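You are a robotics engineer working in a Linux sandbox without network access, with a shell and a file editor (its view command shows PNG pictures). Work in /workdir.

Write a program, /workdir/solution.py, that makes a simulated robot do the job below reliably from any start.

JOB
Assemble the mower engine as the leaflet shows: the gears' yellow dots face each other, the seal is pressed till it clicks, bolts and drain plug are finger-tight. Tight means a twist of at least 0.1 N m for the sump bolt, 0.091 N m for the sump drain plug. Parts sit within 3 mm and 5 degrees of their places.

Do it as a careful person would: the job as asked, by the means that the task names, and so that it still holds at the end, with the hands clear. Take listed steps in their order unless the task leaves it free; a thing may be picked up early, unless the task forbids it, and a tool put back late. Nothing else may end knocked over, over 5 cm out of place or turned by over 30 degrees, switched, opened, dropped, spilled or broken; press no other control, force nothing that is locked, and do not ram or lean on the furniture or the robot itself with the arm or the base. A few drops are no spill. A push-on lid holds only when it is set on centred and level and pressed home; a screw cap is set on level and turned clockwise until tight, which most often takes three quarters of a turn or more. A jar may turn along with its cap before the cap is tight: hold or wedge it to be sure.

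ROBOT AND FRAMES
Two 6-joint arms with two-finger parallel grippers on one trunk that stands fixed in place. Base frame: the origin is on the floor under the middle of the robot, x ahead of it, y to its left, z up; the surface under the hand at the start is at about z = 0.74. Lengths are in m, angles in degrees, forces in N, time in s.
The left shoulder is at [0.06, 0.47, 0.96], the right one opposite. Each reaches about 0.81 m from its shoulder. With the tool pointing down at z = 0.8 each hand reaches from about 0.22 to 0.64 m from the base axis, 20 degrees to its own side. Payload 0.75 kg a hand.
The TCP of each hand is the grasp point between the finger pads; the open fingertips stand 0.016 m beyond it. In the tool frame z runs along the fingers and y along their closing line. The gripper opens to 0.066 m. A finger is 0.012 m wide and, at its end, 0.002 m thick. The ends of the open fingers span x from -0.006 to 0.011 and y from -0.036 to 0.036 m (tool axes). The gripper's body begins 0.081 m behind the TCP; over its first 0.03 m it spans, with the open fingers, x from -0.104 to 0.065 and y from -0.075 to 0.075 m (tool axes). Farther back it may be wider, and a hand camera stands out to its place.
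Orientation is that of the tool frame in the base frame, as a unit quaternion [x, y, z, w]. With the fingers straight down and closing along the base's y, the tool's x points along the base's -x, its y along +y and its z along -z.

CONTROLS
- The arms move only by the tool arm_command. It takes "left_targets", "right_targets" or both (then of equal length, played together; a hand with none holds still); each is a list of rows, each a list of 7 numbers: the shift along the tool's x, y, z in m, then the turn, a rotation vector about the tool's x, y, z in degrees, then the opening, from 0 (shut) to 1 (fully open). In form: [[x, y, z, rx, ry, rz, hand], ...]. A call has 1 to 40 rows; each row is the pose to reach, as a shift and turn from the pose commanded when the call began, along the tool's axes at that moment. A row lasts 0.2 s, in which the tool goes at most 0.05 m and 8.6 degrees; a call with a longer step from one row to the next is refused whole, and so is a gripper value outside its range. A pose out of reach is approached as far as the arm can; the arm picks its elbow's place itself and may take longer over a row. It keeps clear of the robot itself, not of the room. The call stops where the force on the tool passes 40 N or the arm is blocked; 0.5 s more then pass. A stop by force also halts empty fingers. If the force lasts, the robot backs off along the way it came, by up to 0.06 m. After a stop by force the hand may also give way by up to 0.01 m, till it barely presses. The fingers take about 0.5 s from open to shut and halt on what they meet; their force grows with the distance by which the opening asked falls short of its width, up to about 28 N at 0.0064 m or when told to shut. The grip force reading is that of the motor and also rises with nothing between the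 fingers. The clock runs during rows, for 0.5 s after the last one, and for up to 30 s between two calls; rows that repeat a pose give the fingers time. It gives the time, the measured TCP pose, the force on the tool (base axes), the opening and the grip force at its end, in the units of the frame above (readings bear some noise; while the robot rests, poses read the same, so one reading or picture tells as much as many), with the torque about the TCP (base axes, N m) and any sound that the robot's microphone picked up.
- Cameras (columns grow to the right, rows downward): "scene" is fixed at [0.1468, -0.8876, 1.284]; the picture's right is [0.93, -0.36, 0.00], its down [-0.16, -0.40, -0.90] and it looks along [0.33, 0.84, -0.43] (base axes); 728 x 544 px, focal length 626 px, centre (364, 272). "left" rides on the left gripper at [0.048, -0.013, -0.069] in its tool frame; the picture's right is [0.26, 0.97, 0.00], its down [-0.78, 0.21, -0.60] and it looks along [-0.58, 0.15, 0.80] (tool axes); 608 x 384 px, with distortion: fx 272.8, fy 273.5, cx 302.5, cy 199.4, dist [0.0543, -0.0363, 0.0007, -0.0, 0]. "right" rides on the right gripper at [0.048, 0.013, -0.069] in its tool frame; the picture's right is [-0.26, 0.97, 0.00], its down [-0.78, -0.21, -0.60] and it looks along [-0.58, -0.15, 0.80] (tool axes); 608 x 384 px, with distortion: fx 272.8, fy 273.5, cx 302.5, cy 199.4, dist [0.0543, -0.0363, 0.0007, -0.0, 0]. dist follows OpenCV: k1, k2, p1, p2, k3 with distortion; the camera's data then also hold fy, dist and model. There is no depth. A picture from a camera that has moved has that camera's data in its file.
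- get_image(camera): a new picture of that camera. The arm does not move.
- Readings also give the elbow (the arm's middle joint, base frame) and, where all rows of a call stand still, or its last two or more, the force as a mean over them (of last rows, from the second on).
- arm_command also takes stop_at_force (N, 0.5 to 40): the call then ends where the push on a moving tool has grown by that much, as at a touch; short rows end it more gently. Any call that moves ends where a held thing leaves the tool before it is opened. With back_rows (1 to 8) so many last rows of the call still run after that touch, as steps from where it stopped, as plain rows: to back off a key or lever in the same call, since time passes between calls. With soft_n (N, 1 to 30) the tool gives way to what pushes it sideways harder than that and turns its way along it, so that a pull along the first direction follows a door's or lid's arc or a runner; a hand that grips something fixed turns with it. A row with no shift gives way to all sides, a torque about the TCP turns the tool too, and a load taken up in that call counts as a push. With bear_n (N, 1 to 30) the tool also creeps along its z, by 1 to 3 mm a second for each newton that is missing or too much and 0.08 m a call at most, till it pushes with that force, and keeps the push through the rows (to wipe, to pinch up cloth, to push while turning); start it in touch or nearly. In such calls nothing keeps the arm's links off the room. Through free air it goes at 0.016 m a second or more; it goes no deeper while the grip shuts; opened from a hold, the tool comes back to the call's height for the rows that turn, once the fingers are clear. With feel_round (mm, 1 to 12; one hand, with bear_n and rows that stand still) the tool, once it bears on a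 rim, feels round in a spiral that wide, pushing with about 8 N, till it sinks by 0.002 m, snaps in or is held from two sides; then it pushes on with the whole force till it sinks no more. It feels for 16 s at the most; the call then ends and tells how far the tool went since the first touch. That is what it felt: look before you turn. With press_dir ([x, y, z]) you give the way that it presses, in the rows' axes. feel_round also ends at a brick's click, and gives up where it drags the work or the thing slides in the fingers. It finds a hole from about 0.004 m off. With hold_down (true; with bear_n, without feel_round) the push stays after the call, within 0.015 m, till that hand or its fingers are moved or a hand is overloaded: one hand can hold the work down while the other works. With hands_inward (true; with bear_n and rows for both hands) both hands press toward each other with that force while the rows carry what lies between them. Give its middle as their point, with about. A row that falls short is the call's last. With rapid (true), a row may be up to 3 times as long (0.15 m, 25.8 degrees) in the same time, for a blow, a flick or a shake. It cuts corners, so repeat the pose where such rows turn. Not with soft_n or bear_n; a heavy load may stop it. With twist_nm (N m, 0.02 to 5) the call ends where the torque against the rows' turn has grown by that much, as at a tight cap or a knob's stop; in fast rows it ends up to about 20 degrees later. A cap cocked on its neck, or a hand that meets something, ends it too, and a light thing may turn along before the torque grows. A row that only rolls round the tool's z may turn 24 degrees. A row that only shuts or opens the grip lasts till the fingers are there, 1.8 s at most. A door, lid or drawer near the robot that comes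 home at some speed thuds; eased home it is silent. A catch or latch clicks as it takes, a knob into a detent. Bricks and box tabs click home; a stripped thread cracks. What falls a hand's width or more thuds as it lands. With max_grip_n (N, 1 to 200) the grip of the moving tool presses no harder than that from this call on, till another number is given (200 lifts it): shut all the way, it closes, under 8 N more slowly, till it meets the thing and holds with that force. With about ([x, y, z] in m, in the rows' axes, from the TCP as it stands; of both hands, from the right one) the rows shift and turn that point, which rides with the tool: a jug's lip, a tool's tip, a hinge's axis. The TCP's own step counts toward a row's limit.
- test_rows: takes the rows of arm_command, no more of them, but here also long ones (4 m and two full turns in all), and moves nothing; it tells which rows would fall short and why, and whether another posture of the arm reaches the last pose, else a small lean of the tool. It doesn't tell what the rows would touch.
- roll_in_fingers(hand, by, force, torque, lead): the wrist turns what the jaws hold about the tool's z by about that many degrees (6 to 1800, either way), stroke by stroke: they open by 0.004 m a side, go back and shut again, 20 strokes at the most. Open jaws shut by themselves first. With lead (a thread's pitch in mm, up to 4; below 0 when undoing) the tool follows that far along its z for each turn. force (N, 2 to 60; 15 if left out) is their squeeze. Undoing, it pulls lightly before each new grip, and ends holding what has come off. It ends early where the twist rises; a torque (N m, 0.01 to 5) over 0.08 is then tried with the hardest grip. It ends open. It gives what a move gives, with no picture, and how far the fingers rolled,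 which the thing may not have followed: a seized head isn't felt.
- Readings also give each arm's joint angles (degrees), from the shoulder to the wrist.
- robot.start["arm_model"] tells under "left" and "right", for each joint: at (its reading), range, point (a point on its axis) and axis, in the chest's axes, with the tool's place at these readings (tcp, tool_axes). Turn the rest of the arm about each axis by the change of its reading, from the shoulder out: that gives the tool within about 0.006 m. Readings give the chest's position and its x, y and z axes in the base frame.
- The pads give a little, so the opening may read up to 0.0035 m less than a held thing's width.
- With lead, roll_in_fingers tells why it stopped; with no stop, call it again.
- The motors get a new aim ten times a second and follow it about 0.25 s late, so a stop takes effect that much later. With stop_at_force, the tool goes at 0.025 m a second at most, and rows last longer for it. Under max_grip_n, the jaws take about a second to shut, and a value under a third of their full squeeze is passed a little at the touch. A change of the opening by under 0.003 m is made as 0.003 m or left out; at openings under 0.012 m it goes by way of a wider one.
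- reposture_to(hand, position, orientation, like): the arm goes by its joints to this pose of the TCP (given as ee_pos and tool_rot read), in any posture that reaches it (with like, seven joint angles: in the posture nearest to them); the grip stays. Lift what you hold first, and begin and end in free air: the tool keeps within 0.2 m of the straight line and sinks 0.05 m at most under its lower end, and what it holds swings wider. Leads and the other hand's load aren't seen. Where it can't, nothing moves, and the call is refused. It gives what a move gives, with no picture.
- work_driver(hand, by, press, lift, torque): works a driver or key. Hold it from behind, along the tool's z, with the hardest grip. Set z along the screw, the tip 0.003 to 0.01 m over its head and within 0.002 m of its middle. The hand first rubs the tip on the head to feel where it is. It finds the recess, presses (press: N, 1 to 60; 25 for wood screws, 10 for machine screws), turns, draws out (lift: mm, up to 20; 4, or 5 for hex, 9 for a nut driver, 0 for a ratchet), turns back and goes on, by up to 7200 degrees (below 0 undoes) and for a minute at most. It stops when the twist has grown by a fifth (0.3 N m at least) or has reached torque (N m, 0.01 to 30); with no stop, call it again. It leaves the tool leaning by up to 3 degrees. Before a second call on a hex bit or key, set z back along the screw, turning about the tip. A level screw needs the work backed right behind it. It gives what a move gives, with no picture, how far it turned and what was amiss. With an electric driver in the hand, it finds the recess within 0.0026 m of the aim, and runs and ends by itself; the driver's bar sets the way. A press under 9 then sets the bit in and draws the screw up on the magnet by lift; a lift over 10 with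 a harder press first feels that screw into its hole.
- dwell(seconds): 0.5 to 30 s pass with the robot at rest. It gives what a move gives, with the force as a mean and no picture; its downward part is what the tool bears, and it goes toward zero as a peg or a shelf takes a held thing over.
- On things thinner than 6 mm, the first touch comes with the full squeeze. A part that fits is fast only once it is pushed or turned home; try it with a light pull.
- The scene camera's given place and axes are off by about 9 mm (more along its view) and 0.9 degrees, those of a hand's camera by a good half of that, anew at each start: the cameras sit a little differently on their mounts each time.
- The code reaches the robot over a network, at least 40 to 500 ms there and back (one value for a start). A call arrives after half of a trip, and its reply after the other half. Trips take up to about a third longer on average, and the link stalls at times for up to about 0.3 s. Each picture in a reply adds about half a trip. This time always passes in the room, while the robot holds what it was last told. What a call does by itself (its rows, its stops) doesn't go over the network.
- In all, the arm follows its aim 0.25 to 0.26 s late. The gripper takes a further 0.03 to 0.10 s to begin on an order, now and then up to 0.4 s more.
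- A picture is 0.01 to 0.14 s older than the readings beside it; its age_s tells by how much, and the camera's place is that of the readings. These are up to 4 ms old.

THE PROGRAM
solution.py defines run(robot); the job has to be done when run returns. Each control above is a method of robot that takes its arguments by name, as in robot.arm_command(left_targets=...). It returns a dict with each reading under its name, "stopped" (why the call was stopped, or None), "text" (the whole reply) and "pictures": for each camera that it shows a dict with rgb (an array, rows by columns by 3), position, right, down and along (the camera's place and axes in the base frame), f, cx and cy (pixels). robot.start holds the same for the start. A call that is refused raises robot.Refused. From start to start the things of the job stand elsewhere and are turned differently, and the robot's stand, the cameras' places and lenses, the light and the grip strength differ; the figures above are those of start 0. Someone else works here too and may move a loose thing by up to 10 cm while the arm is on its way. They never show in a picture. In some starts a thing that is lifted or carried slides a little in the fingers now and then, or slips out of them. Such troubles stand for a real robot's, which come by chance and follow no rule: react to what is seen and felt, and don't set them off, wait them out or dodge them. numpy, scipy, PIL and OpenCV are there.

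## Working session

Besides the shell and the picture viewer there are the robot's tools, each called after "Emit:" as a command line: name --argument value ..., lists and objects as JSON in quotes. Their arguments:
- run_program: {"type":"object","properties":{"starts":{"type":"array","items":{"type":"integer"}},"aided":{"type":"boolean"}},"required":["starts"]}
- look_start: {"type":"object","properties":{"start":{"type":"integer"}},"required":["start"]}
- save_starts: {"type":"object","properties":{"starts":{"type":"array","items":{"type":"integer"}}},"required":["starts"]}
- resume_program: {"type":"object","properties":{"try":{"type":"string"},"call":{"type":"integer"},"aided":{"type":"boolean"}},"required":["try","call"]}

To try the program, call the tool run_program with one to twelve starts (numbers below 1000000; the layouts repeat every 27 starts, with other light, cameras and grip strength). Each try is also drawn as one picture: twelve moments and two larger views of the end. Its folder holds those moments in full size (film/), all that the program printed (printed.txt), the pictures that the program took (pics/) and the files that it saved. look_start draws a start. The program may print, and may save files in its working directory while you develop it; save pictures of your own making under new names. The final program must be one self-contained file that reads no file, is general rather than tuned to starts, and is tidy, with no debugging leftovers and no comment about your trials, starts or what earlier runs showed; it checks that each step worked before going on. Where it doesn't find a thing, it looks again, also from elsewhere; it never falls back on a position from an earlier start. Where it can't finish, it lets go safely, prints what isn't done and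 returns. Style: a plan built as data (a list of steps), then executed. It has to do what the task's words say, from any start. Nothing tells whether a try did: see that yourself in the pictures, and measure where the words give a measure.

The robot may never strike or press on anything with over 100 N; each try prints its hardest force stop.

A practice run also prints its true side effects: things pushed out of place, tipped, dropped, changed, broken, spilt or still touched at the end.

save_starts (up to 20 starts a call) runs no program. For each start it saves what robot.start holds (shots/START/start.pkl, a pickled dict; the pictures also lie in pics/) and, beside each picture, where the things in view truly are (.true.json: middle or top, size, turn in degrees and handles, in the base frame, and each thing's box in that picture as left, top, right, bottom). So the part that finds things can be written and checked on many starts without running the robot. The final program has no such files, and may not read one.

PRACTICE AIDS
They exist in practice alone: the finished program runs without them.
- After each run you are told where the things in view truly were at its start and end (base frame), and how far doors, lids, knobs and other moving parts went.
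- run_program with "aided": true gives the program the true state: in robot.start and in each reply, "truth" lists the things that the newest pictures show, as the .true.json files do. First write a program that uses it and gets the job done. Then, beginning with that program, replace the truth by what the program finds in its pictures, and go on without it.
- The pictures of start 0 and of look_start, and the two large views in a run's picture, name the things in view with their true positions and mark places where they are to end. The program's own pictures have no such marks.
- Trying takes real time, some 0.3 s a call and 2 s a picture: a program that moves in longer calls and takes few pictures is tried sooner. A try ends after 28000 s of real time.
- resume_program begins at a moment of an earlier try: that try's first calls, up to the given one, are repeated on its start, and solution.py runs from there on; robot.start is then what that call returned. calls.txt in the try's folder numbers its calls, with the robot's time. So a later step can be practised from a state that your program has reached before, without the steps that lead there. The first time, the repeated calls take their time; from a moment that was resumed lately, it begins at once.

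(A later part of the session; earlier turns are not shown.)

```bash
cd /workdir/dev/src; cat h_room.py i_plan.py d_survey.py
```

```text
# ---------------------------------------------------------------------------- room for the hand

def section(x0, x1, y0, y1, z, step, filled=False):
    """Points round a rectangle across the tool, or all over it; in millimetres."""
    xs, ys = (np.linspace(a, b, int((b - a) / step) + 2) for a, b in ((x0, x1), (y0, y1)))
    return [(x, y, z) for x in xs for y in ys if filled or x in (x0, x1) or y in (y0, y1)]


FINGER_DEPTHS, FINGER_SIDES = (-15.5, 45, 81), ((-1.5, -23, -27), (9.5, 21, 21), (0, 5.5, 8), (2.3, 28, 28))
FINGER_SKIN = np.vstack([section(*(np.interp(-z, FINGER_DEPTHS, side) for side in FINGER_SIDES), z, 3 + (15.5 - z) / 8)
                         for z in (15.5, 12.5, 9, 5, 0, -6, -13, -21, -30, -40, -51, -63, -75)]) * MM
BODY_SKIN = np.vstack([section(*sides, 14, filled=True) for sides in (
    (-20, 20, -78, 78, -79), (-38, 32, -78, 78, -92), (40, 58, -28, 28, -77), (67, 67, -28, 28, -88),
    (-106, -60, -28, 28, -97), (-122, -122, -28, 28, -126))] + [section(-48, 48, -48, 48, z, 24) for z in (-140, -170, -200, -230)]) * MM


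def hand_points(width):
    """Points on the hand at this opening, in the tool's frame."""
    finger = FINGER_SKIN + [0, width / 2, 0]
    return np.vstack([finger, finger * [1, -1, 1], BODY_SKIN])


class Relief:
    """The heights of the things on the bench, grown sideways by several margins."""

    CORNER, SIZE, MARGINS = np.array([0.1, -0.8]), (900, 1600), np.array([0, 1, 2, 3, 5, 8, 12])

    def __init__(self, things):
        heights = np.zeros(self.SIZE, np.float32)
        for thing in things:
            points = carry(thing.T, thing.shape.cloud)
            np.maximum.at(heights, self.cells(points), points[:, 2].astype(np.float32))
        heights = cv2.morphologyEx(heights, cv2.MORPH_CLOSE, np.ones((3, 3)))
        self.maps = np.dstack([cv2.dilate(heights, cv2.getStructuringElement(cv2.MORPH_ELLIPSE, (2 * m + 1,) * 2))
                               for m in self.MARGINS])

    def cells(self, points):
        return tuple(np.clip((points[..., k] - self.CORNER[k]) / MM + 0.5, 0, self.SIZE[k] - 1).astype(int) for k in (0, 1))

    def room(self, poses, points, upright, floor):
        """For each pose of these points, how near they come to a thing; room above one counts upright times."""
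        placed = (points @ np.swapaxes(poses[..., :3, :3], -1, -2) + poses[..., None, :3, 3]).astype(np.float32)
        over = np.maximum(placed[..., 2:] - self.maps[self.cells(placed)], 0)
        room = np.hypot(self.MARGINS.astype(np.float32) * MM, upright * over).min((-1, -2))
        return np.where(placed[..., 2].min(-1) > BENCH + floor, np.minimum(room, 12 * MM), 0)

    def free_spots(self, bench, radius):
        """Places in the middle of the bench that are open for this radius, the most open first."""
        free = np.zeros(self.SIZE, np.uint8)
        cv2.fillConvexPoly(free, cv2.convexHull(np.int32(self.cells(bench)[::-1]).T.copy()), 1)
        places = np.array(list(itertools.product(np.arange(0.26, 0.62, 0.01), np.arange(-0.42, 0.42, 0.01))))
        room = cv2.distanceTransform(free * (self.maps[..., 0] == 0), cv2.DIST_L2, 5)[self.cells(places)] * MM
        spots = []
        for i in np.argsort(-room)[:(room > radius).sum()]:
            if all(norm(places[i] - spot) > 35 * MM for spot in spots):
                spots.append(places[i])
        return spots


# ---------------------------------------------------------------------------- grips

# How a kind is held: the width between the fingers, how far down its axis the fingertips go and its greatest
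# width across the fingers' way (mm), and the tool's pitches to that axis. A kind's first hold seats it. The others,
# at a cost, only move it on the bench: the tool may be rolled, and the thing lie askew till the fingers shut.
Hold = namedtuple('Hold', 'width floor across pitches cost roll askew', defaults=(range(0, 41, 10), 0, 0, 0))
ANY_PITCH = range(0, 141, 10)
HOLDS = {
    'timing gear': [Hold(38, 4, 42)], 'camshaft': [Hold(14, 54, 14, range(0, 71, 10))], 'governor gear': [Hold(43, 1.5, 47)],
    'sleeve': [Hold(12, 9.5, 12, ANY_PITCH)], 'washer': [Hold(35, -0.5, 36)], 'bearing': [Hold(42, 3, 44)],
    'dowel': [Hold(10, 12, 10, ANY_PITCH)], 'gasket': [Hold(17.5, -1.5, 19)], 'cover': [Hold(46, 27, 46)],
    'plug': [Hold(16, 11.2, 18.5, ANY_PITCH)], 'seal': [Hold(35.8, 2.5, 36)], 'pulley': [Hold(52, 4, 54)],
    'bolt': [Hold(13, 39.7, 15, ANY_PITCH), Hold(49, 19.5, 50, (82, 90, 98), 3, 90),
             *(Hold(8, floor, 8 + abs(askew) / 3.5, range(30, 141, 6), (30 - floor) / 8 + (askew / 25) ** 2, 0, askew)
               for floor in (19, 13, 7, 1) for askew in (0, 18, -18, 35, -35, 50, -50))],
}
BURDENS = {'camshaft': 0.45, 'cover': 0.45}
# A firm grip buckles the gasket and squashes the seal: the fingers shut on them only to this width.
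GENTLE = {'gasket': 17 * MM, 'seal': 34 * MM}
# How far apart (mm) the fingertips stand on a part to press it down.
PRESSING = {'timing gear': 27, 'sleeve': 0, 'washer': 27, 'bearing': 27, 'dowel': 0, 'cover': 39, 'seal': 27, 'pulley': 22}


def awkwardness(arm, tools, rise, relief=None, width=OPEN, burden=0.0):
    """The cost of each of these tool poses, to be come down to from this much higher with the fingers so wide."""
    cost = np.full(len(tools), np.inf)
    slant, skew = np.arccos(np.clip(-tools[:, 2, 2], -1, 1)), np.abs(tools[:, 2, 1])
    some = np.flatnonzero((slant < 56 * DEG) & (skew < 0.7))
    low, high = arm.rough_joints(tools[some]), arm.rough_joints(pose(UP * rise) @ tools[some])
    leeway = np.minimum(arm.chain.leeway(low), arm.chain.leeway(high))
    strain = np.maximum(arm.chain.strain(low, tools[some], burden) - arm.STRENGTH + 0.1, 0)
    cost[some] = np.where((leeway > 1.5 * DEG) & (np.abs(low - high).max(-1) < 60 * DEG),
                          (np.maximum(15 * DEG - leeway, 0) / (7 * DEG)) ** 2 + 3 * strain, np.inf)
    if relief:
        some = np.isfinite(cost)
        room = relief.room(tools[some], hand_points(width), 3.0, -1.6 * MM - 5 * MM * skew[some])
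        cost[some] += np.where(room > 0.5 * MM, 12 * np.exp(-room / (1.5 * MM)) + (12 * MM - room) / (30 * MM), np.inf)
    return cost + (slant / (25 * DEG)) ** 2 + (skew / 0.2) ** 2


def grip_sites(kind):
    """Where and facing which way the fingers may take a kind."""
    if kind != 'gasket':
        return np.array([pose(rotation=rot_z(heading * DEG)) for heading in range(0, 360, 6 if kind in THREADED else 10)])
    band, eyes = Shape(1).line(belt(WALL, 0), 0, 1, 0).edges, np.array(DOWELS_AT + BOLTS_AT)
    band = band[norm(band[:, None, :2] - eyes).argmin(0)]
    return np.array([pose((np.r_[eye, 0] + 0.7 * outward) * MM, rot_z(bearing(along * way)))
                     for eye, along, outward in zip(eyes, band[:, 3:6], band[:, 6:]) for way in (1, -1)])


def fouls(kind, hold, grip):
    """Whether the shutting fingers would meet a wider piece of the thing than the one that they are to hold."""
    x, y, z = (carry(inverse(squared(grip, hold)), SHAPES[kind].cloud) / MM).T
    back, front, inner = (np.interp(-z, FINGER_DEPTHS, side) for side in FINGER_SIDES[:3])
    between = (x > back - 2.5) & (x < front + 2.5) & (z < 17)
    return sum((side * y - inner).max(initial=0, where=between) for side in (1, -1)) > hold.width + 2


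@functools.cache
def grips(kind, hold):
    """The tool's poses in the frame of a thing that it holds so, by pitch and site."""
    sites, table = grip_sites(kind), []
    for pitch in np.union1d(hold.pitches, np.negative(hold.pitches)) * DEG:
        axes = tool_axes(0, pitch)
        pad = np.array([4, 0, 15 - (3 - 5 * abs(np.cos(pitch)) if hold.cost else 4 * abs(np.sin(pitch)))])
        lowest = ((np.array([(-1, 0, 15), (9, 0, 15), (-4, 0, 7), (10.5, 0, 7)]) - pad) @ axes[2]).min()
        table.append(sites @ pose(UP * (hold.floor - lowest) * MM, axes @ rot_z((hold.roll + hold.askew) * DEG)) @ pose(-pad * MM))
    return np.array([row for row in table if not (hold.cost and fouls(kind, hold, row[0]))])


def squared(grip, hold):
    """What becomes of a grip once the fingers have shut."""
    return turned(grip, rot(grip[:3, 2] * -hold.askew * DEG), carry(grip, [4 * MM, 0, 0]))


def drawbacks(kind, hold, grips):
    """The cost of grips that take a hexagon by its corners, or hide a bolt's shank behind its head."""
    if kind not in THREADED or hold.cost:
        return 0.0
    off_flats = wrap(np.arctan2(grips[..., 1, 0], grips[..., 0, 0]), 60 * DEG) / (30 * DEG)
    end_on = np.abs(grips[..., 2, :3] @ unit(np.array([44, 0, -82]))) > np.cos(27 * DEG)
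    return 2.0 * off_flats ** 2 if kind == 'plug' else 0.5 * off_flats ** 2 + 5.0 * end_on


def grip_costs(arm, kind, hold, T, rise, relief=None, spare=3 * MM):
    table = grips(kind, hold)
    costs = awkwardness(arm, T @ table.reshape(-1, 4, 4), rise, relief, hold.across * MM + 2 * spare, BURDENS.get(kind, 0))
    return costs.reshape(table.shape[:2]) + hold.cost + drawbacks(kind, hold, table)


# ---------------------------------------------------------------------------- the plan

# Where a part goes in the engine's frame: its place, and the heights of its foot where it has to find a way in,
# where it is let go and where it ends (all in mm); how hard it may be pushed (N); its turn; what is done to it then.
Step = namedtuple('Step', 'kind at mouths release seat force turn finish', defaults=(0, 0.0, None))
CRANK_END, CRANK_STEP = 146, 120
PLAN = [
    Step('timing gear', (0, 0), [CRANK_END, CRANK_STEP], 61.6, 61.6, 14, bearing(CAM_AT)),
    Step('camshaft', CAM_AT, [39], 27, 27, 8, bearing(CAM_AT) + np.pi),
    Step('governor gear', GOVERNOR_AT, [86.5], 62.8, 62.8),
    Step('sleeve', GOVERNOR_AT, [86.5], 73.5, 73.5),
    Step('washer', (0, 0), [CRANK_END], 122, 75.6),
    Step('bearing', (0, 0), [CRANK_END, CRANK_STEP], 112, 77.6, 8, finish='press'),
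    *(Step('dowel', at, [RIM], 64, 61.7, 26, finish='press') for at in DOWELS_AT),
    Step('gasket', (0, 0), [81.7], 75.7, RIM),
    Step('cover', (0, 0), [CRANK_END, 111.5, 88], 73.5, 73.5, 14),
    *(Step('bolt', at, [98.2], 70, 60.7, finish='screw') for at in BOLTS_AT),
    Step('plug', PLUG_AT, [103.8], 104.3, 95.2, finish='screw'),
    Step('seal', (0, 0), [CRANK_END], 122, 108, finish='press'),
    Step('pulley', (0, 0), [CRANK_END], 119.9, 119.9, 20),
]
HOVER, THREAD, FIRST_TURN = 30 * MM, 1.25 * MM, 40 * DEG
DETOUR, ATTEMPTS = 3.0, 5

Pick = namedtuple('Pick', 'cost arm hold grip')


def cheapest(options):
    return min(options, key=lambda option: option[0])


def clearance(step, height):
    """How far above this height a hand is clear of the engine."""
    return (step.mouths[0] + 12 - height) * MM


class Routes:
    """The ways in which the arms can bring a part to its place."""

    def __init__(self, shop, step, thing):
        self.arms, self.thing, self.kind, self.hold = shop.arms, thing, step.kind, HOLDS[step.kind][0]
        self.relief, self.burden = shop.relief(thing), BURDENS.get(step.kind, 0)
        self.spots = self.relief.free_spots(shop.bench, norm(thing.shape.cloud - thing.shape.cloud.mean(0)).max() + 6 * MM)
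        self.goal, self.rise = shop.place_of(step, step.release), clearance(step, step.release)
        self.seats = [grip_costs(arm, self.kind, self.hold, self.goal, self.rise, self.relief, 1.5 * MM) for arm in self.arms]
        if self.kind not in KEYED:
            self.seats = [costs.min(1, keepdims=True) for costs in self.seats]
        self.least = np.min(self.seats) + (0 if 0 in LOOKS[self.kind].leans else 5)

    def picks(self, T, hold, relief, onward=(0, 0)):
        for arm, then in zip(self.arms, onward):
            costs = grip_costs(arm, self.kind, hold, T, HOVER, relief) + then
            best = np.unravel_index(costs.argmin(), costs.shape)
            yield Pick(costs[best], arm, hold, grips(self.kind, hold)[best])

    def direct(self, T, relief=None):
        return cheapest(self.picks(T, self.hold, relief, self.seats))

    def easiest(self):
        return cheapest(self.picks(self.thing.T, self.hold, self.relief))

    def best_pick(self, detour):
        """The pick that leads straight to the seat, unless a stop on the bench makes all easier."""
        best, easy = self.direct(self.thing.T, self.relief), []
        for hold in HOLDS[self.kind]:
            if cheapest([best, *easy]).cost > hold.cost:
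                easy += self.picks(self.thing.T, hold, self.relief)
        for pick in sorted(easy, key=lambda pick: pick.cost)[:3]:
            if pick.cost + detour + self.least < best.cost:
                onward, _ = self.stopover(pick.arm, squared(pick.grip, pick.hold), pick.hold)
                best = cheapest([best, pick._replace(cost=pick.cost + detour + onward)])
        return best

    def seating(self, arm, grip, hold):
        """The cost of seating the part from this grip, and its pose for that."""
        goals = np.array([spun(self.goal, turn) for turn in np.arange(0, 1 if self.kind in KEYED else 360, 5) * DEG])
        costs = awkwardness(arm, goals @ grip, self.rise, self.relief, (hold.across + 3) * MM, self.burden)
        if self.kind == 'plug':
            costs = np.max([np.roll(costs, turn) for turn in range(round(FIRST_TURN / (5 * DEG)) + 1)], axis=0)
        return cheapest(zip(costs + (drawbacks(self.kind, hold, grip) if hold == self.hold else np.inf), goals))

    def stopover(self, arm, grip, hold):
        """The cost of going on from this grip by way of a place on the bench, and the part's pose there."""
        turns, lying = [rot_z(turn) for turn in np.arange(0, 360, 15) * DEG], lean(self.thing.T) > 70 * DEG
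        rests = turns * (0 in LOOKS[self.kind].leans) + [R @ self.thing.T[:3, :3] for R in turns if lying]
        rests = [set_on_bench(self.thing.at(pose(rotation=R))).T for R in rests]
        guesses = []
        for spot in self.spots:
            poses = pose([*spot, 0]) @ rests
            costs = awkwardness(arm, poses @ grip, HOVER, burden=self.burden)
            some = np.argsort(costs)[:min(np.isfinite(costs).sum(), 12 if lying or self.kind in KEYED else 1)]
            guesses += [(costs[i] + self.direct(poses[i]).cost, poses[i]) for i in some]
        best = np.inf, None
        for guess, T in sorted(guesses, key=lambda guess: guess[0]):
            if guess < best[0] - 0.7:
                down = awkwardness(arm, T[None] @ grip, HOVER, self.relief, (hold.across + 6) * MM, self.burden)[0]
                best = cheapest([best, (down + self.direct(T, self.relief).cost, T)])
        return best


# ---------------------------------------------------------------------------- survey

# Where the right hand looks from (x, y, z, heading, pitch); the left one mirrors it.
SURVEY = [(0.31, -0.48, 0.97, -160, -35), (0.58, -0.60, 0.99, -170, -35), (0.56, -0.34, 1.00, -60, -15),
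          (0.37, 0.00, 0.94, -80, -20), (0.32, -0.29, 0.93, -60, -35), (0.31, -0.17, 0.95, 10, -25),
          (0.57, -0.18, 0.99, 60, 20), (0.60, -0.55, 0.99, 90, -15), (0.60, -0.46, 0.99, 130, -15),
          (0.51, -0.61, 0.98, 110, -15), (0.32, -0.59, 0.93, 30, -35), (0.31, -0.49, 0.94, 90, -35),
          (0.58, -0.30, 0.97, 180, -35), (0.57, -0.11, 0.95, 180, -35), (0.59, -0.16, 0.99, 170, -35),
          (0.50, -0.01, 0.95, 180, -35), (0.43, -0.03, 0.97, 170, -35)]
PARK = (0.33, -0.52, 1.03, 0, 0)


def station(arm, x, y, z, heading, pitch):
    return arm.chain.backward(pose([x, y * arm.side, z], tool_axes(heading * arm.side * DEG, pitch * DEG)))
```

```bash
cd /workdir/dev/src; cat f_fit.py g_find.py
```

```text
# ---------------------------------------------------------------------------- fitting shapes to pictures

class Thing:
    def __init__(self, kind, T, score=0.0):
        self.kind, self.shape, self.T, self.score = kind, SHAPES[kind], T, score

    def at(self, T):
        return Thing(self.kind, T)

    def points(self, count=300):
        return carry(self.T, self.shape.cloud[::(len(self.shape.cloud) // count) | 1])

    def holds(self, points):
        return self.shape.holds(carry(inverse(self.T), points) / MM)

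    def surrounds(self, point):
        """Whether a point lies in the middle of a small thing, be it in its bore."""
        half = np.maximum((self.shape.high - self.shape.low) * [0.35, 0.35, 0.5], [7 * MM, 7 * MM, 0])
        return self.radius < 70 * MM and (np.abs((point - self.middle) @ self.T[:3, :3]) < half).all()

    @property
    def middle(self):
        return carry(self.T, (self.shape.low + self.shape.high) / 2)

    @property
    def radius(self):
        return norm(self.shape.high - self.shape.low) / 2

    def blocks(self, points, eye):
        back = inverse(self.T)
        return self.shape.blocks(carry(back, points), carry(back, eye))


def visible(points, view, others):
    seen = view.sees(view.project(points), 4) & ((points - view.eye) @ view.T[:3, 2] > 0.02)
    if seen.any():
        middle = points[seen].mean(0)
        way, spread = middle - view.eye, norm(points[seen] - middle).max()
        for other in others:
            nearest = view.eye + way * np.clip((other.middle - view.eye) @ way / (way @ way), 0, 1)
            if seen.any() and norm(nearest - other.middle) < other.radius + spread:
                seen[seen] = ~other.blocks(points[seen] + 1.2 * MM * unit(view.eye - points[seen]), view.eye)
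    return seen


class Sighting:
    """The edges of a thing that one picture should show, and the picture's contrast around them."""

    BLEND = np.array([[0.33, 0.4, 0.27], [0.8, -0.8, 0], [0.3, 0.3, -0.6]], np.float32)

    def __init__(self, thing, view, others, reach):
        points, along = thing.shape.outline(carry(inverse(thing.T), view.eye))
        seen = visible(carry(thing.T, points), view, others)
        self.view, self.points, self.along, self.count = view, points[seen], along[seen], seen.sum()
        self.pixel = (thing.middle - view.eye) @ view.T[:3, 2] / view.focal[0]
        if self.count:
            uv, pad = view.project(carry(thing.T, self.points)), min(reach / abs(self.pixel), 150) + 8
            self.corner = np.maximum(uv.min(0) - pad, 0).astype(int)
            right, bottom = (uv.max(0) + pad).astype(int)
            self.image = np.sqrt(view.rgb[self.corner[1]:bottom, self.corner[0]:right] + np.float32(6)) @ self.BLEND.T

    def lay(self, T):
        """The edges' pixels, their normals, and how the pixels follow a nudge of the thing."""
        points = carry(T, self.points)
        uv = self.view.project(points)
        slope = np.stack([self.view.project(points + 1e-5 * e) - uv for e in np.eye(3)], -1) * 1e5
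        along = unit(np.einsum('nij,nj->ni', slope, self.along @ T[:3, :3].T))
        follow = np.concatenate([slope, np.cross((points - T[:3, 3])[:, None], slope)], 2)
        return uv - self.corner, along[:, ::-1] * [1, -1], follow

    def blur(self, sigma):
        smooth = cv2.GaussianBlur(self.image, (0, 0), sigma)
        du, dv = (cv2.Sobel(smooth, cv2.CV_32F, 1 - k, k, scale=np.hypot(sigma, 1) / 8) for k in (0, 1))
        self.tensor = np.stack([(du * du).sum(2), (du * dv).sum(2), (dv * dv).sum(2)], -1)

    def answer(self, uv, normal):
        """From 0 to 1, how well the picture shows an edge with this normal at each pixel."""
        a, b, c = np.moveaxis(sample(self.tensor, uv), -1, 0)
        across = np.maximum(a * normal[..., 0] ** 2 + 2 * b * normal[..., 0] * normal[..., 1] + c * normal[..., 1] ** 2, 0)
        return across / (across + 4 * np.maximum(a + c - across, 0) + 0.04)

    def nearest_edges(self, uv, normal, reach):
        """How far along its normal each edge lies from one in the picture, and how clear that one is."""
        steps = np.arange(-reach - 1.5, reach + 1.6, 0.5)
        line = uv[:, None] + normal[:, None] * steps[:, None]
        profile = sum(sample(self.image, line + normal[:, None, ::-1] * [k, -k]) for k in (-0.8, 0, 0.8)) / 3
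        strength, steps = norm(profile[:, 3:] - profile[:, :-3]), steps[:-3] + 0.75
        left, here, right = strength[:, :-2], strength[:, 1:-1], strength[:, 2:]
        clear = here ** 2 / (here ** 2 + 0.25) * (here >= left) * (here >= right)
        best = np.arange(len(uv)), (clear * np.sqrt(here) * np.exp(-(steps[1:-1] / reach) ** 2 * 1.5)).argmax(1)
        between = (right - left)[best] / np.maximum((2 * here - left - right)[best], 1e-6) / 4
        return steps[1:-1][best[1]] + np.clip(between, -0.25, 0.25), clear[best]


def sightings(thing, views, others=(), reach=4 * MM, most=6):
    """The pictures that show a thing best."""
    def merit(view):
        return unit(view.eye - thing.middle)[2] - 4 * norm(view.eye - thing.middle)

    found, others = [], [o for o in others if o is not thing]
    for view in sorted(views, key=merit, reverse=True):
        if len(found) < most and visible(thing.points(24), view, ()).any():
            sighting = Sighting(thing, view, others, reach)
            found += [sighting] if sighting.count > 7 else []
    return found


def search(poses, sights, steps=np.zeros((1, 6)), grain=0.0):
    """Of these poses with each of these nudges, the one whose edges fall best on those in the pictures, and its score."""
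    total, count = np.zeros((len(poses), len(steps))), 1e-9
    for s in sights:
        s.blur(max(0.6, 0.6 * grain / s.pixel))
        for scores, T in zip(total, poses):
            uv, normal, follow = (a[::1 + s.count // 150] for a in s.lay(T))
            scores += s.answer(uv + (follow @ steps.T).transpose(2, 0, 1), normal).mean(1) * min(s.count, 60)
        count += min(s.count, 60)
    i, j = np.unravel_index(total.argmax(), total.shape)
    return nudged(poses[i], steps[j]), total[i, j] / count


def refine(T, sights, freedom, reaches=(3, 2, 1.5, 1.5)):
    """Draws a pose onto the pictures' edges. The rows of freedom are the nudges that are likely."""
    start, amount = T, np.zeros(len(freedom))
    for reach in reaches:
        rows, misses, weights = [np.zeros((0, len(freedom)))], [[]], [[]]
        for s in sights:
            uv, normal, follow = s.lay(T)
            miss, clear = s.nearest_edges(uv, normal, reach)
            rows.append(np.einsum('ni,nij->nj', normal, follow) @ freedom.T)
            misses.append(miss)
            weights.append(clear * min(1.0, (60 / s.count) ** 0.5))
        J, miss, clear = np.vstack(rows), np.concatenate(misses), np.concatenate(weights)
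        step = np.zeros(len(freedom))
        for _ in range(4):
            w = 2 * clear / (1 + ((miss - J @ step) / (0.35 * reach)) ** 2) ** 1.5
            step = np.linalg.solve((J.T * w) @ J + np.eye(len(step)), (J.T * w) @ miss - amount)
        amount += step
        T = nudged(start, amount @ freedom)
    return T


def freedom(shift=(0, 0, 0), turn=(0, 0, 0), axes=np.eye(3), lever=(0, 0, 0)):
    """Likely shifts (mm) and turns (degrees) along and about these axes, which meet a lever short of the origin."""
    rows = np.kron(np.eye(2), axes.T) * np.r_[np.multiply(shift, MM), np.multiply(turn, DEG)][:, None]
    rows[:, :3] += np.cross(rows[:, 3:], lever)
    return rows[rows.any(1)]


def lattice(reach, grain, rises=(0,)):
    """Level shifts within reach, at each of these rises."""
    steps = np.arange(-round(reach / grain), round(reach / grain) + 1) * grain
    return np.array([(x, y, z, 0, 0, 0) for x in steps for y in steps for z in rises if np.hypot(x, y) <= reach * 1.1])


class Fingertips:
    """The edges of the open fingers that stand out in their own camera's pictures."""

    def __init__(self, view):
        ends = np.array([corners[[[0, 1], [2, 5], [3, 7]]] for corners in finger_corners(view.width)]).reshape(-1, 2, 3)
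        along = np.repeat(ends[:, 1] - ends[:, 0], 20, 0)
        self.edges = np.repeat(ends[:, 0], 20, 0) + along * np.tile(np.linspace(0.05, 0.8, 20), 6)[:, None], unit(along)
        self.T, self.middle, self.shape = view.tool, view.tool[:3, 3], self

    def outline(self, eye):
        return self.edges


def find_fingertips(arm, views):
    """Places the fingers in front of their camera; they are what stays sharp in the mean of its pictures."""
    own = [v for v in views if v.arm is arm]
    mean = copy.copy(own[-1])
    mean.rgb, mean.hidden = sum(v.rgb.astype(np.float32) for v in own) / len(own), None
    sights = [Sighting(Fingertips(mean), mean, (), 6 * MM)]
    T, _ = search([mean.tool], sights, lattice(3.5 * MM, 0.5 * MM, np.arange(-3, 3.1, 0.5) * MM), 0.5 * MM)
    T = refine(T, sights, freedom((2, 2, 2), (0, 0, 0.1), T[:3, :3]))
    arm.tips = arm.tips @ inverse(mean.tool) @ T
    for v in own:
        arm.place(v)


# ---------------------------------------------------------------------------- finding things

# Chromas against that of the bench, and how widely each strays.
GREY, BLUE, GREEN = (-0.24, -0.25, 0.13), (-0.85, -0.72, 0.4), (-0.7, 0.12, 0.3)
YELLOW, RED, WOODEN = (-0.05, 0.52, 0.2), (0.3, -0.2, 0.3), (-0.03, 0.08, 0.2)

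# How a kind looks: its colour, how many times it repeats in a turn (0: round), the leans (degrees)
# at which it comes to rest, the score of its edges when it fits, and the radius (mm) of its dot.
Looks = namedtuple('Looks', 'colour repeats leans score dot', defaults=(0,))
LOOKS = {
    'crankcase': Looks(GREY, 1, (0,), 0.78), 'leaflet': Looks(GREY, 1, (0,), 0.7), 'cover': Looks(GREY, 1, (0,), 0.78),
    'gasket': Looks(GREEN, 1, (0,), 0.83), 'camshaft': Looks(GREY, 1, (0, 49.5, 126), 0.55, 34),
    'pulley': Looks(YELLOW, 0, (0,), 0.79), 'bearing': Looks(RED, 0, (0,), 0.85), 'washer': Looks(YELLOW, 0, (0,), 0.88),
    'sleeve': Looks(BLUE, 0, (0, 90), 0.8), 'timing gear': Looks(GREY, 1, (0,), 0.55, 16.6), 'seal': Looks(GREY, 0, (0,), 0.86),
    'governor gear': Looks(GREY, 2, (0,), 0.45), 'plug': Looks(YELLOW, 6, (0, 104, 55), 0.58),
    'rack': Looks(WOODEN, 1, (0,), 0.85), 'gasket stand': Looks(WOODEN, 2, (0,), 0.75), 'washer stand': Looks(WOODEN, 2, (0,), 0.65),
    'bolt': Looks(GREY, 6, (82,), 0.58), 'dowel': Looks(GREY, 0, (0, 90), 0.65),
}
FIXTURES = ('crankcase', 'leaflet', 'rack', 'gasket stand', 'washer stand')
KEYED, THREADED, BROAD = ('timing gear', 'camshaft', 'gasket', 'cover'), ('bolt', 'plug'), ('gasket', 'cover')
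EVERYTHING = [*LOOKS, 'bolt', 'bolt', 'bolt', 'dowel']
NEXT_TEETH = np.arange(-8, 9) * DEG


def feet(kind):
    """The points of a part that have to find their holes or pins."""
    return np.c_[DOWELS_AT, [0, 0]] * MM if kind in BROAD else np.zeros((1, 3))


def likeness(tint, colour):
    return np.exp(-((tint[..., 0] - colour[0]) ** 2 + (tint[..., 1] - colour[1]) ** 2) / (2 * colour[2] ** 2))


def set_on_bench(thing):
    """The thing, turned as it is, resting on the bench with its middle over the origin."""
    return thing.at(shifted(thing.T, [*-thing.middle[:2], BENCH - thing.points(3000)[:, 2].min()]))


class Plan:
    """The bench from above, layer by layer: the level edges and the colours that the pictures agree on."""

    def __init__(self, views, corner, size):
        self.views, self.corner, self.shape = views, np.array(corner), np.round(np.divide(size, 2 * MM)).astype(int) * 2
        self.layers, self.open = {}, np.ones(self.shape, np.float32)

    def cells(self, points):
        return np.round((points[..., :2] - self.corner) / MM).astype(np.int32)

    def bench(self):
        """The corners of the bench's top."""
        wood = (cv2.blur(self.layer(0)[..., 2], (9, 9)) > -0.07) & np.any(self.layer(0) != 0, -1)
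        _, patches, sizes, _ = cv2.connectedComponentsWithStats(cv2.morphologyEx(np.uint8(wood), cv2.MORPH_OPEN, np.ones((31, 31))))
        areas = np.r_[0, sizes[1:, cv2.CC_STAT_AREA]]
        cells = np.argwhere((areas > areas.max() / 5)[patches])
        return self.corner + cv2.boxPoints(cv2.minAreaRect(cells.astype(np.float32))) * MM

    def restrict(self, outline, inside):
        """From now on looks only well inside a convex outline, or well outside it."""
        mask = cv2.fillConvexPoly(np.zeros(self.shape, np.uint8), cv2.convexHull(self.cells(outline)[:, ::-1].copy()), 1)
        self.open *= mask if inside else 1 - cv2.dilate(mask, np.ones((7, 7)))

    def layer(self, height, cell=1):
        """Edges as vectors of twice their angle, and tints, at this many millimetres."""
        if (height, cell) not in self.layers:
            self.layers[height, cell] = self.gather(height) if cell == 1 else \
                cv2.GaussianBlur(self.layer(height), (0, 0), 1.2)[::cell, ::cell] * np.float32([2, 2, 1, 1])
        return self.layers[height, cell]

    def gather(self, height):
        total = np.zeros((*self.shape, 5), np.float32)
        for view in self.views:
            over = view.eye[2] - BENCH - height * MM
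            first, last = (np.clip((view.eye[:2] + k * over - self.corner) / MM, 0, self.shape).astype(int) for k in (-1.3, 1.3))
            if (last - first).min() < 8:
                continue
            corner = self.corner + first * MM
            top, valid = view.plan_view(corner, last - first, MM, BENCH + height * MM)
            smooth = cv2.GaussianBlur(np.sqrt(top + np.float32(6)) @ Sighting.BLEND.T, (0, 0), 0.7)
            dx, dy = (cv2.Sobel(smooth, cv2.CV_32F, k, 1 - k, scale=1 / 8) for k in (0, 1))
            xx, xy, yy = (np.einsum('ijk,ijk->ij', a, b) for a, b in ((dx, dx), (dx, dy), (dy, dy)))
            x, y = (((corner[k] - view.eye[k] + np.arange((last - first)[k]) * MM) / over) ** 2 for k in (0, 1))
            weight = (valid / (1 + x[:, None] + y) ** 3 / over ** 2).astype(np.float32)
            share = weight / (xx + yy + 0.1)
            total[first[0]:last[0], first[1]:last[1]] += np.dstack(
                [(yy - xx) * share, -2 * xy * share, view.tint(top)[..., :2] * weight[..., None], weight])
        return total[..., :4] / (total[..., 4:] + 0.1)

    def match(self, thing, cell):
        """How well a thing's edges and colour fit with it over each cell instead of over the origin."""
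        half = int(thing.radius / MM / cell) + 8

        def stamp(points, values):
            kernel = np.zeros((2 * half + 1,) * 2, np.float32)
            np.add.at(kernel, tuple(np.round(points[:, :2] / MM / cell).astype(int).T + half), values)
            return kernel

        def layer_of(points):
            return int(np.median(points[:, 2] - BENCH) / MM / 4 + 0.5) * 4

        points, along = thing.shape.outline(carry(inverse(thing.T), thing.middle + UP))
        points, along = carry(thing.T, points), along @ thing.T[:3, :3].T
        height = layer_of(points)
        near = np.abs(points[:, 2] - BENCH - height * MM) < 6 * MM
        layer, angle = self.layer(height, cell), 2 * bearing(along[near].T)
        body = thing.points(20000)
        inside = (stamp(body[np.abs(body[:, 2] - BENCH - height * MM) < 10 * MM], 1) > 0).astype(np.float32)
        whole = (stamp(body, 1) > 0).astype(np.float32)
        around = cv2.dilate(whole, np.ones((3, 3)), iterations=5) - cv2.dilate(whole, np.ones((3, 3)))
        colour = LOOKS[thing.kind].colour
        terms = [(likeness(layer[..., 2:], colour) * (colour is not WOODEN), inside / inside.sum() - 0.8 * around / around.sum()),
                 (layer[..., 0], stamp(points[near], np.cos(angle) / len(angle))),
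                 (layer[..., 1], stamp(points[near], np.sin(angle) / len(angle)))]
        mask = self.open[::cell, ::cell]
        return mask * sum(cv2.filter2D(image * mask, -1, kernel, borderType=cv2.BORDER_CONSTANT) for image, kernel in terms)

    def guesses(self, kind, tilt, known):
        """The likeliest poses of a kind at one lean, apart from where known things are."""
        looks, size = LOOKS[kind], Thing(kind, pose()).radius
        cell = 2 if size > 30 * MM else 1
        whole = 2 * np.pi / (1 if tilt else looks.repeats) if tilt or (looks.repeats and not looks.dot and size > 20 * MM) else 1e-3
        trials = [set_on_bench(Thing(kind, pose(rotation=rot_z(turn) @ rot_y(tilt))))
                  for turn in np.arange(0, whole, np.clip(4 * MM / size, 2.5 * DEG, 15 * DEG))]
        best, which = -1.0, 0
        for i, trial in enumerate(trials):
            score = self.match(trial, cell)
            best, which = np.maximum(best, score), np.where(score > best, i, which)
        peaks = np.argwhere((best == cv2.dilate(best, np.ones((13, 13)))) & (best > 0.1))
        for peak in peaks[np.argsort(-best[tuple(peaks.T)])]:
            trial, place = trials[which[tuple(peak)]], self.corner + peak * cell * MM
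            if overlap(trial.at(shifted(trial.T, [*place, 0 if kind in FIXTURES else 14 * MM])), known) < 0.3:
                yield trial.at(shifted(trial.T, [*place, 0]))


def overlap(thing, others):
    """The share of a thing that lies in others."""
    points = thing.points(150)
    inside = np.zeros(len(points), bool)
    for other in others:
        if other is not thing and norm(other.middle - thing.middle) < other.radius + thing.radius:
            inside |= other.holds(points)
    return inside.mean()


def tints(points, sights, others):
    """The mean tint at each of these points, and which of them are seen."""
    total, count = np.zeros((len(points), 3)), np.zeros(len(points))
    for s in sights:
        seen = visible(points, s.view, others)
        total[seen] += s.view.tint(sample(s.view.rgb, s.view.project(points[seen])))
        count += seen
    return total / np.maximum(count, 1)[:, None], count > 0


def spun(T, angle):
    return T @ pose(rotation=rot_z(angle))


def face_dot(thing, sights, others):
    """Turns a gear's pose so that its dot lies on the yellow one."""
    turns = np.arange(0, 360, 2) * DEG
    ring = np.c_[circle(LOOKS[thing.kind].dot * MM, count=180), np.full(180, thing.shape.faces[:, 2].min() + MM)]
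    tint, seen = tints(carry(thing.T, ring), sights, others)
    yellow = np.clip(tint[:, 1] - np.median(tint[seen, 1]) - 0.15, 0, None) * seen if seen.any() else 0 * turns
    peak = turns[(yellow + np.roll(yellow, 1) + np.roll(yellow, -1)).argmax()]
    near = wrap(turns - peak)
    weight = yellow * (np.abs(near) < 4.5 / LOOKS[thing.kind].dot)
    return spun(thing.T, peak + (weight @ near) / (weight.sum() + 1e-9)), yellow.max() > 0.1


def rate(thing, sights, others):
    """About 1 for a thing whose edges and colour the pictures show."""
    looks = LOOKS[thing.kind]
    body = thing.shape.faces if lean(thing.T) < 0.3 else thing.shape.cloud[::len(thing.shape.cloud) // 150 | 1]
    tint, seen = tints(carry(thing.T, body) + 0.5 * MM * UP, sights, [o for o in others if o is not thing])
    colour = likeness(tint[seen], looks.colour).mean() if seen.any() else 0.0
    thing.parts = search([thing.T], sights)[1], colour  #dev
    return search([thing.T], sights)[1] / looks.score * min(1.0, 0.3 + colour / (0.7 if looks.colour is not RED else 0.5))


def fit(thing, views, others, reach=4 * MM, rises=(0,), respin=True):
    """The thing where the pictures show it, within reach of where it is thought to be."""
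    looks, fitted = LOOKS[thing.kind], thing.at(thing.T)
    others = [o for o in others if o is not thing]
    lying, grain = lean(thing.T) > 20 * DEG, max(MM, reach / 5)
    sights = sightings(fitted, views, others, reach + max(rises) + thing.radius / 5)
    if not sights:
        return fitted
    poses = [fitted.T]
    if lying or (looks.repeats and not looks.dot and thing.radius > 20 * MM):
        poses = [turned(fitted.T, rot_z(k * grain / thing.radius), thing.middle) for k in range(-3, 4)]
    if respin and looks.dot:
        poses = [spun(T, k * 0.6 / looks.dot) for T in poses for k in range(-3, 5)][::3 if lying else 2]
    fitted.T, _ = search(poses, sights, lattice(reach, grain, rises), grain)
    dotted = True
    for _ in range(2):
        if respin and looks.dot:
            fitted.T, dotted = face_dot(fitted, sights, others)
        elif respin and looks.repeats > 1 and looks.colour is not WOODEN:
            turns = np.arange(0, 360 / looks.repeats, 12) * DEG
            fitted.T, _ = search([spun(fitted.T, turn) for turn in turns], sights, lattice(MM, MM))
        sights = sightings(fitted, views, others)
        if looks.dot:
            fitted.T, _ = search([spun(fitted.T, turn) for turn in NEXT_TEETH], sights, lattice(0.5 * MM, 0.5 * MM))
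        raised = len(sights) > 1 and (lying or fitted.T[2, 3] > BENCH + MM)
        likely = freedom((2, 2, 1.5 if raised else 0.2), (2, 2, 3) if raised else (0, 0, 3 * bool(looks.repeats)))
        if lying and looks.repeats:
            likely = np.vstack([likely, np.r_[0, 0, 0, fitted.T[:3, 2] * 4 * DEG]])
        fitted.T = refine(fitted.T, sights, likely)
    fitted.score = rate(fitted, sights, others) * (1.0 if dotted else 0.7)
    return fitted


def fit_on_axis(thing, views, others, highest):
    """The thing where the pictures show it: in its place, up to so much above it, or caught on one dowel."""
    turns = NEXT_TEETH if LOOKS[thing.kind].dot else np.arange(0, 60 if thing.kind in THREADED else 1, 10) * DEG
    likely = freedom((0.4, 0.4, 2), (0.2, 0.2, 2 * bool(LOOKS[thing.kind].repeats)))
    trials = [(shifted(thing.T, UP * rise), turns, 0.5 * MM, likely) for rise in np.arange(0, highest + 3 * MM, 6 * MM)]
    if thing.kind in BROAD:
        for high, low in itertools.permutations(carry(thing.T, feet(thing.kind))):
            caught = turned(thing.T, righting(unit(high - low), unit(high - low + UP * 9 * MM)), low)
            trials.append((caught, np.arange(-2, 2.1, 0.5) * DEG, 3 * MM, freedom((2, 2, 2), (2, 2, 1))))
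    fits = []
    for T, turns, reach, likely in trials:
        seen = thing.at(T)
        sights = sightings(seen, views, others, 8 * MM)
        steps = lattice(reach, max(reach / 3, 0.5 * MM), np.arange(-3, 4) * MM)
        seen.T = refine(search([spun(T, turn) for turn in turns], sights, steps, MM)[0], sights, likely)
        seen.score = rate(seen, sightings(seen, views, others), others) - 0.04 * bool(fits)
        fits.append(seen)
    return max(fits, key=lambda seen: seen.score)


def find(plan, kind, count, known):
    """The best fitting things of a kind, best first, that do not lie in known things or in each other."""
    size = Thing(kind, pose()).radius
    fits, found = [], []
    for tilt in LOOKS[kind].leans:
        for guess in itertools.islice(plan.guesses(kind, tilt * DEG, known), count + (3 if size > 80 * MM else 7)):
            thing = fit(guess, plan.views, known)
            if kind not in FIXTURES and (thing.score < 0.93 or overlap(thing, known) > 0.1):
                fits.append(fit(guess, plan.views, known, rises=np.arange(0, 25, 2) * MM))
                fits[-1].score *= 0.95
            fits.append(thing)
            found = []
            for thing in sorted(fits, key=lambda t: -t.score):
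                if overlap(thing, known + found) < 0.3 and not any(other.surrounds(thing.middle) for other in known + found):
                    found.append(thing)
            if sum(thing.score > 0.85 for thing in found) >= count:
                return found
    return found


def stand_under(gasket):
    return Thing('gasket stand', pose([*carry(gasket.T, [3 * MM, -25 * MM, 0])[:2], BENCH], rot_z(bearing(gasket.T[:, 0]))))


def find_all(views, kinds, known, bench=None, corner=(0.2, -0.7), size=(0.72, 1.4)):
    """Things of these kinds beside the known ones, and the bench's outline."""
    plan, found = Plan(views, corner, size), []
    bench = plan.bench() if bench is None else bench
    plan.restrict(bench + unit(bench - bench.mean(0)) * 12 * MM, inside=True)
    for kind in sorted(set(kinds), key=list(LOOKS).index):
        for leaflet in (thing for thing in known + found if thing.kind == 'leaflet'):
            plan.restrict(leaflet.points(20000), inside=False)
        count = list(kinds).count(kind)
        if kind == 'gasket stand':
            fits = [fit(stand_under(thing), views, known + found) for thing in found if thing.kind == 'gasket']
        else:
            fits = find(plan, kind, count, known + found)
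        report(kind, count, fits)  #dev
        found += [thing for thing in fits[:count] if thing.score > (0.65 if kind in FIXTURES else 0.55)]
    return found, bench
```

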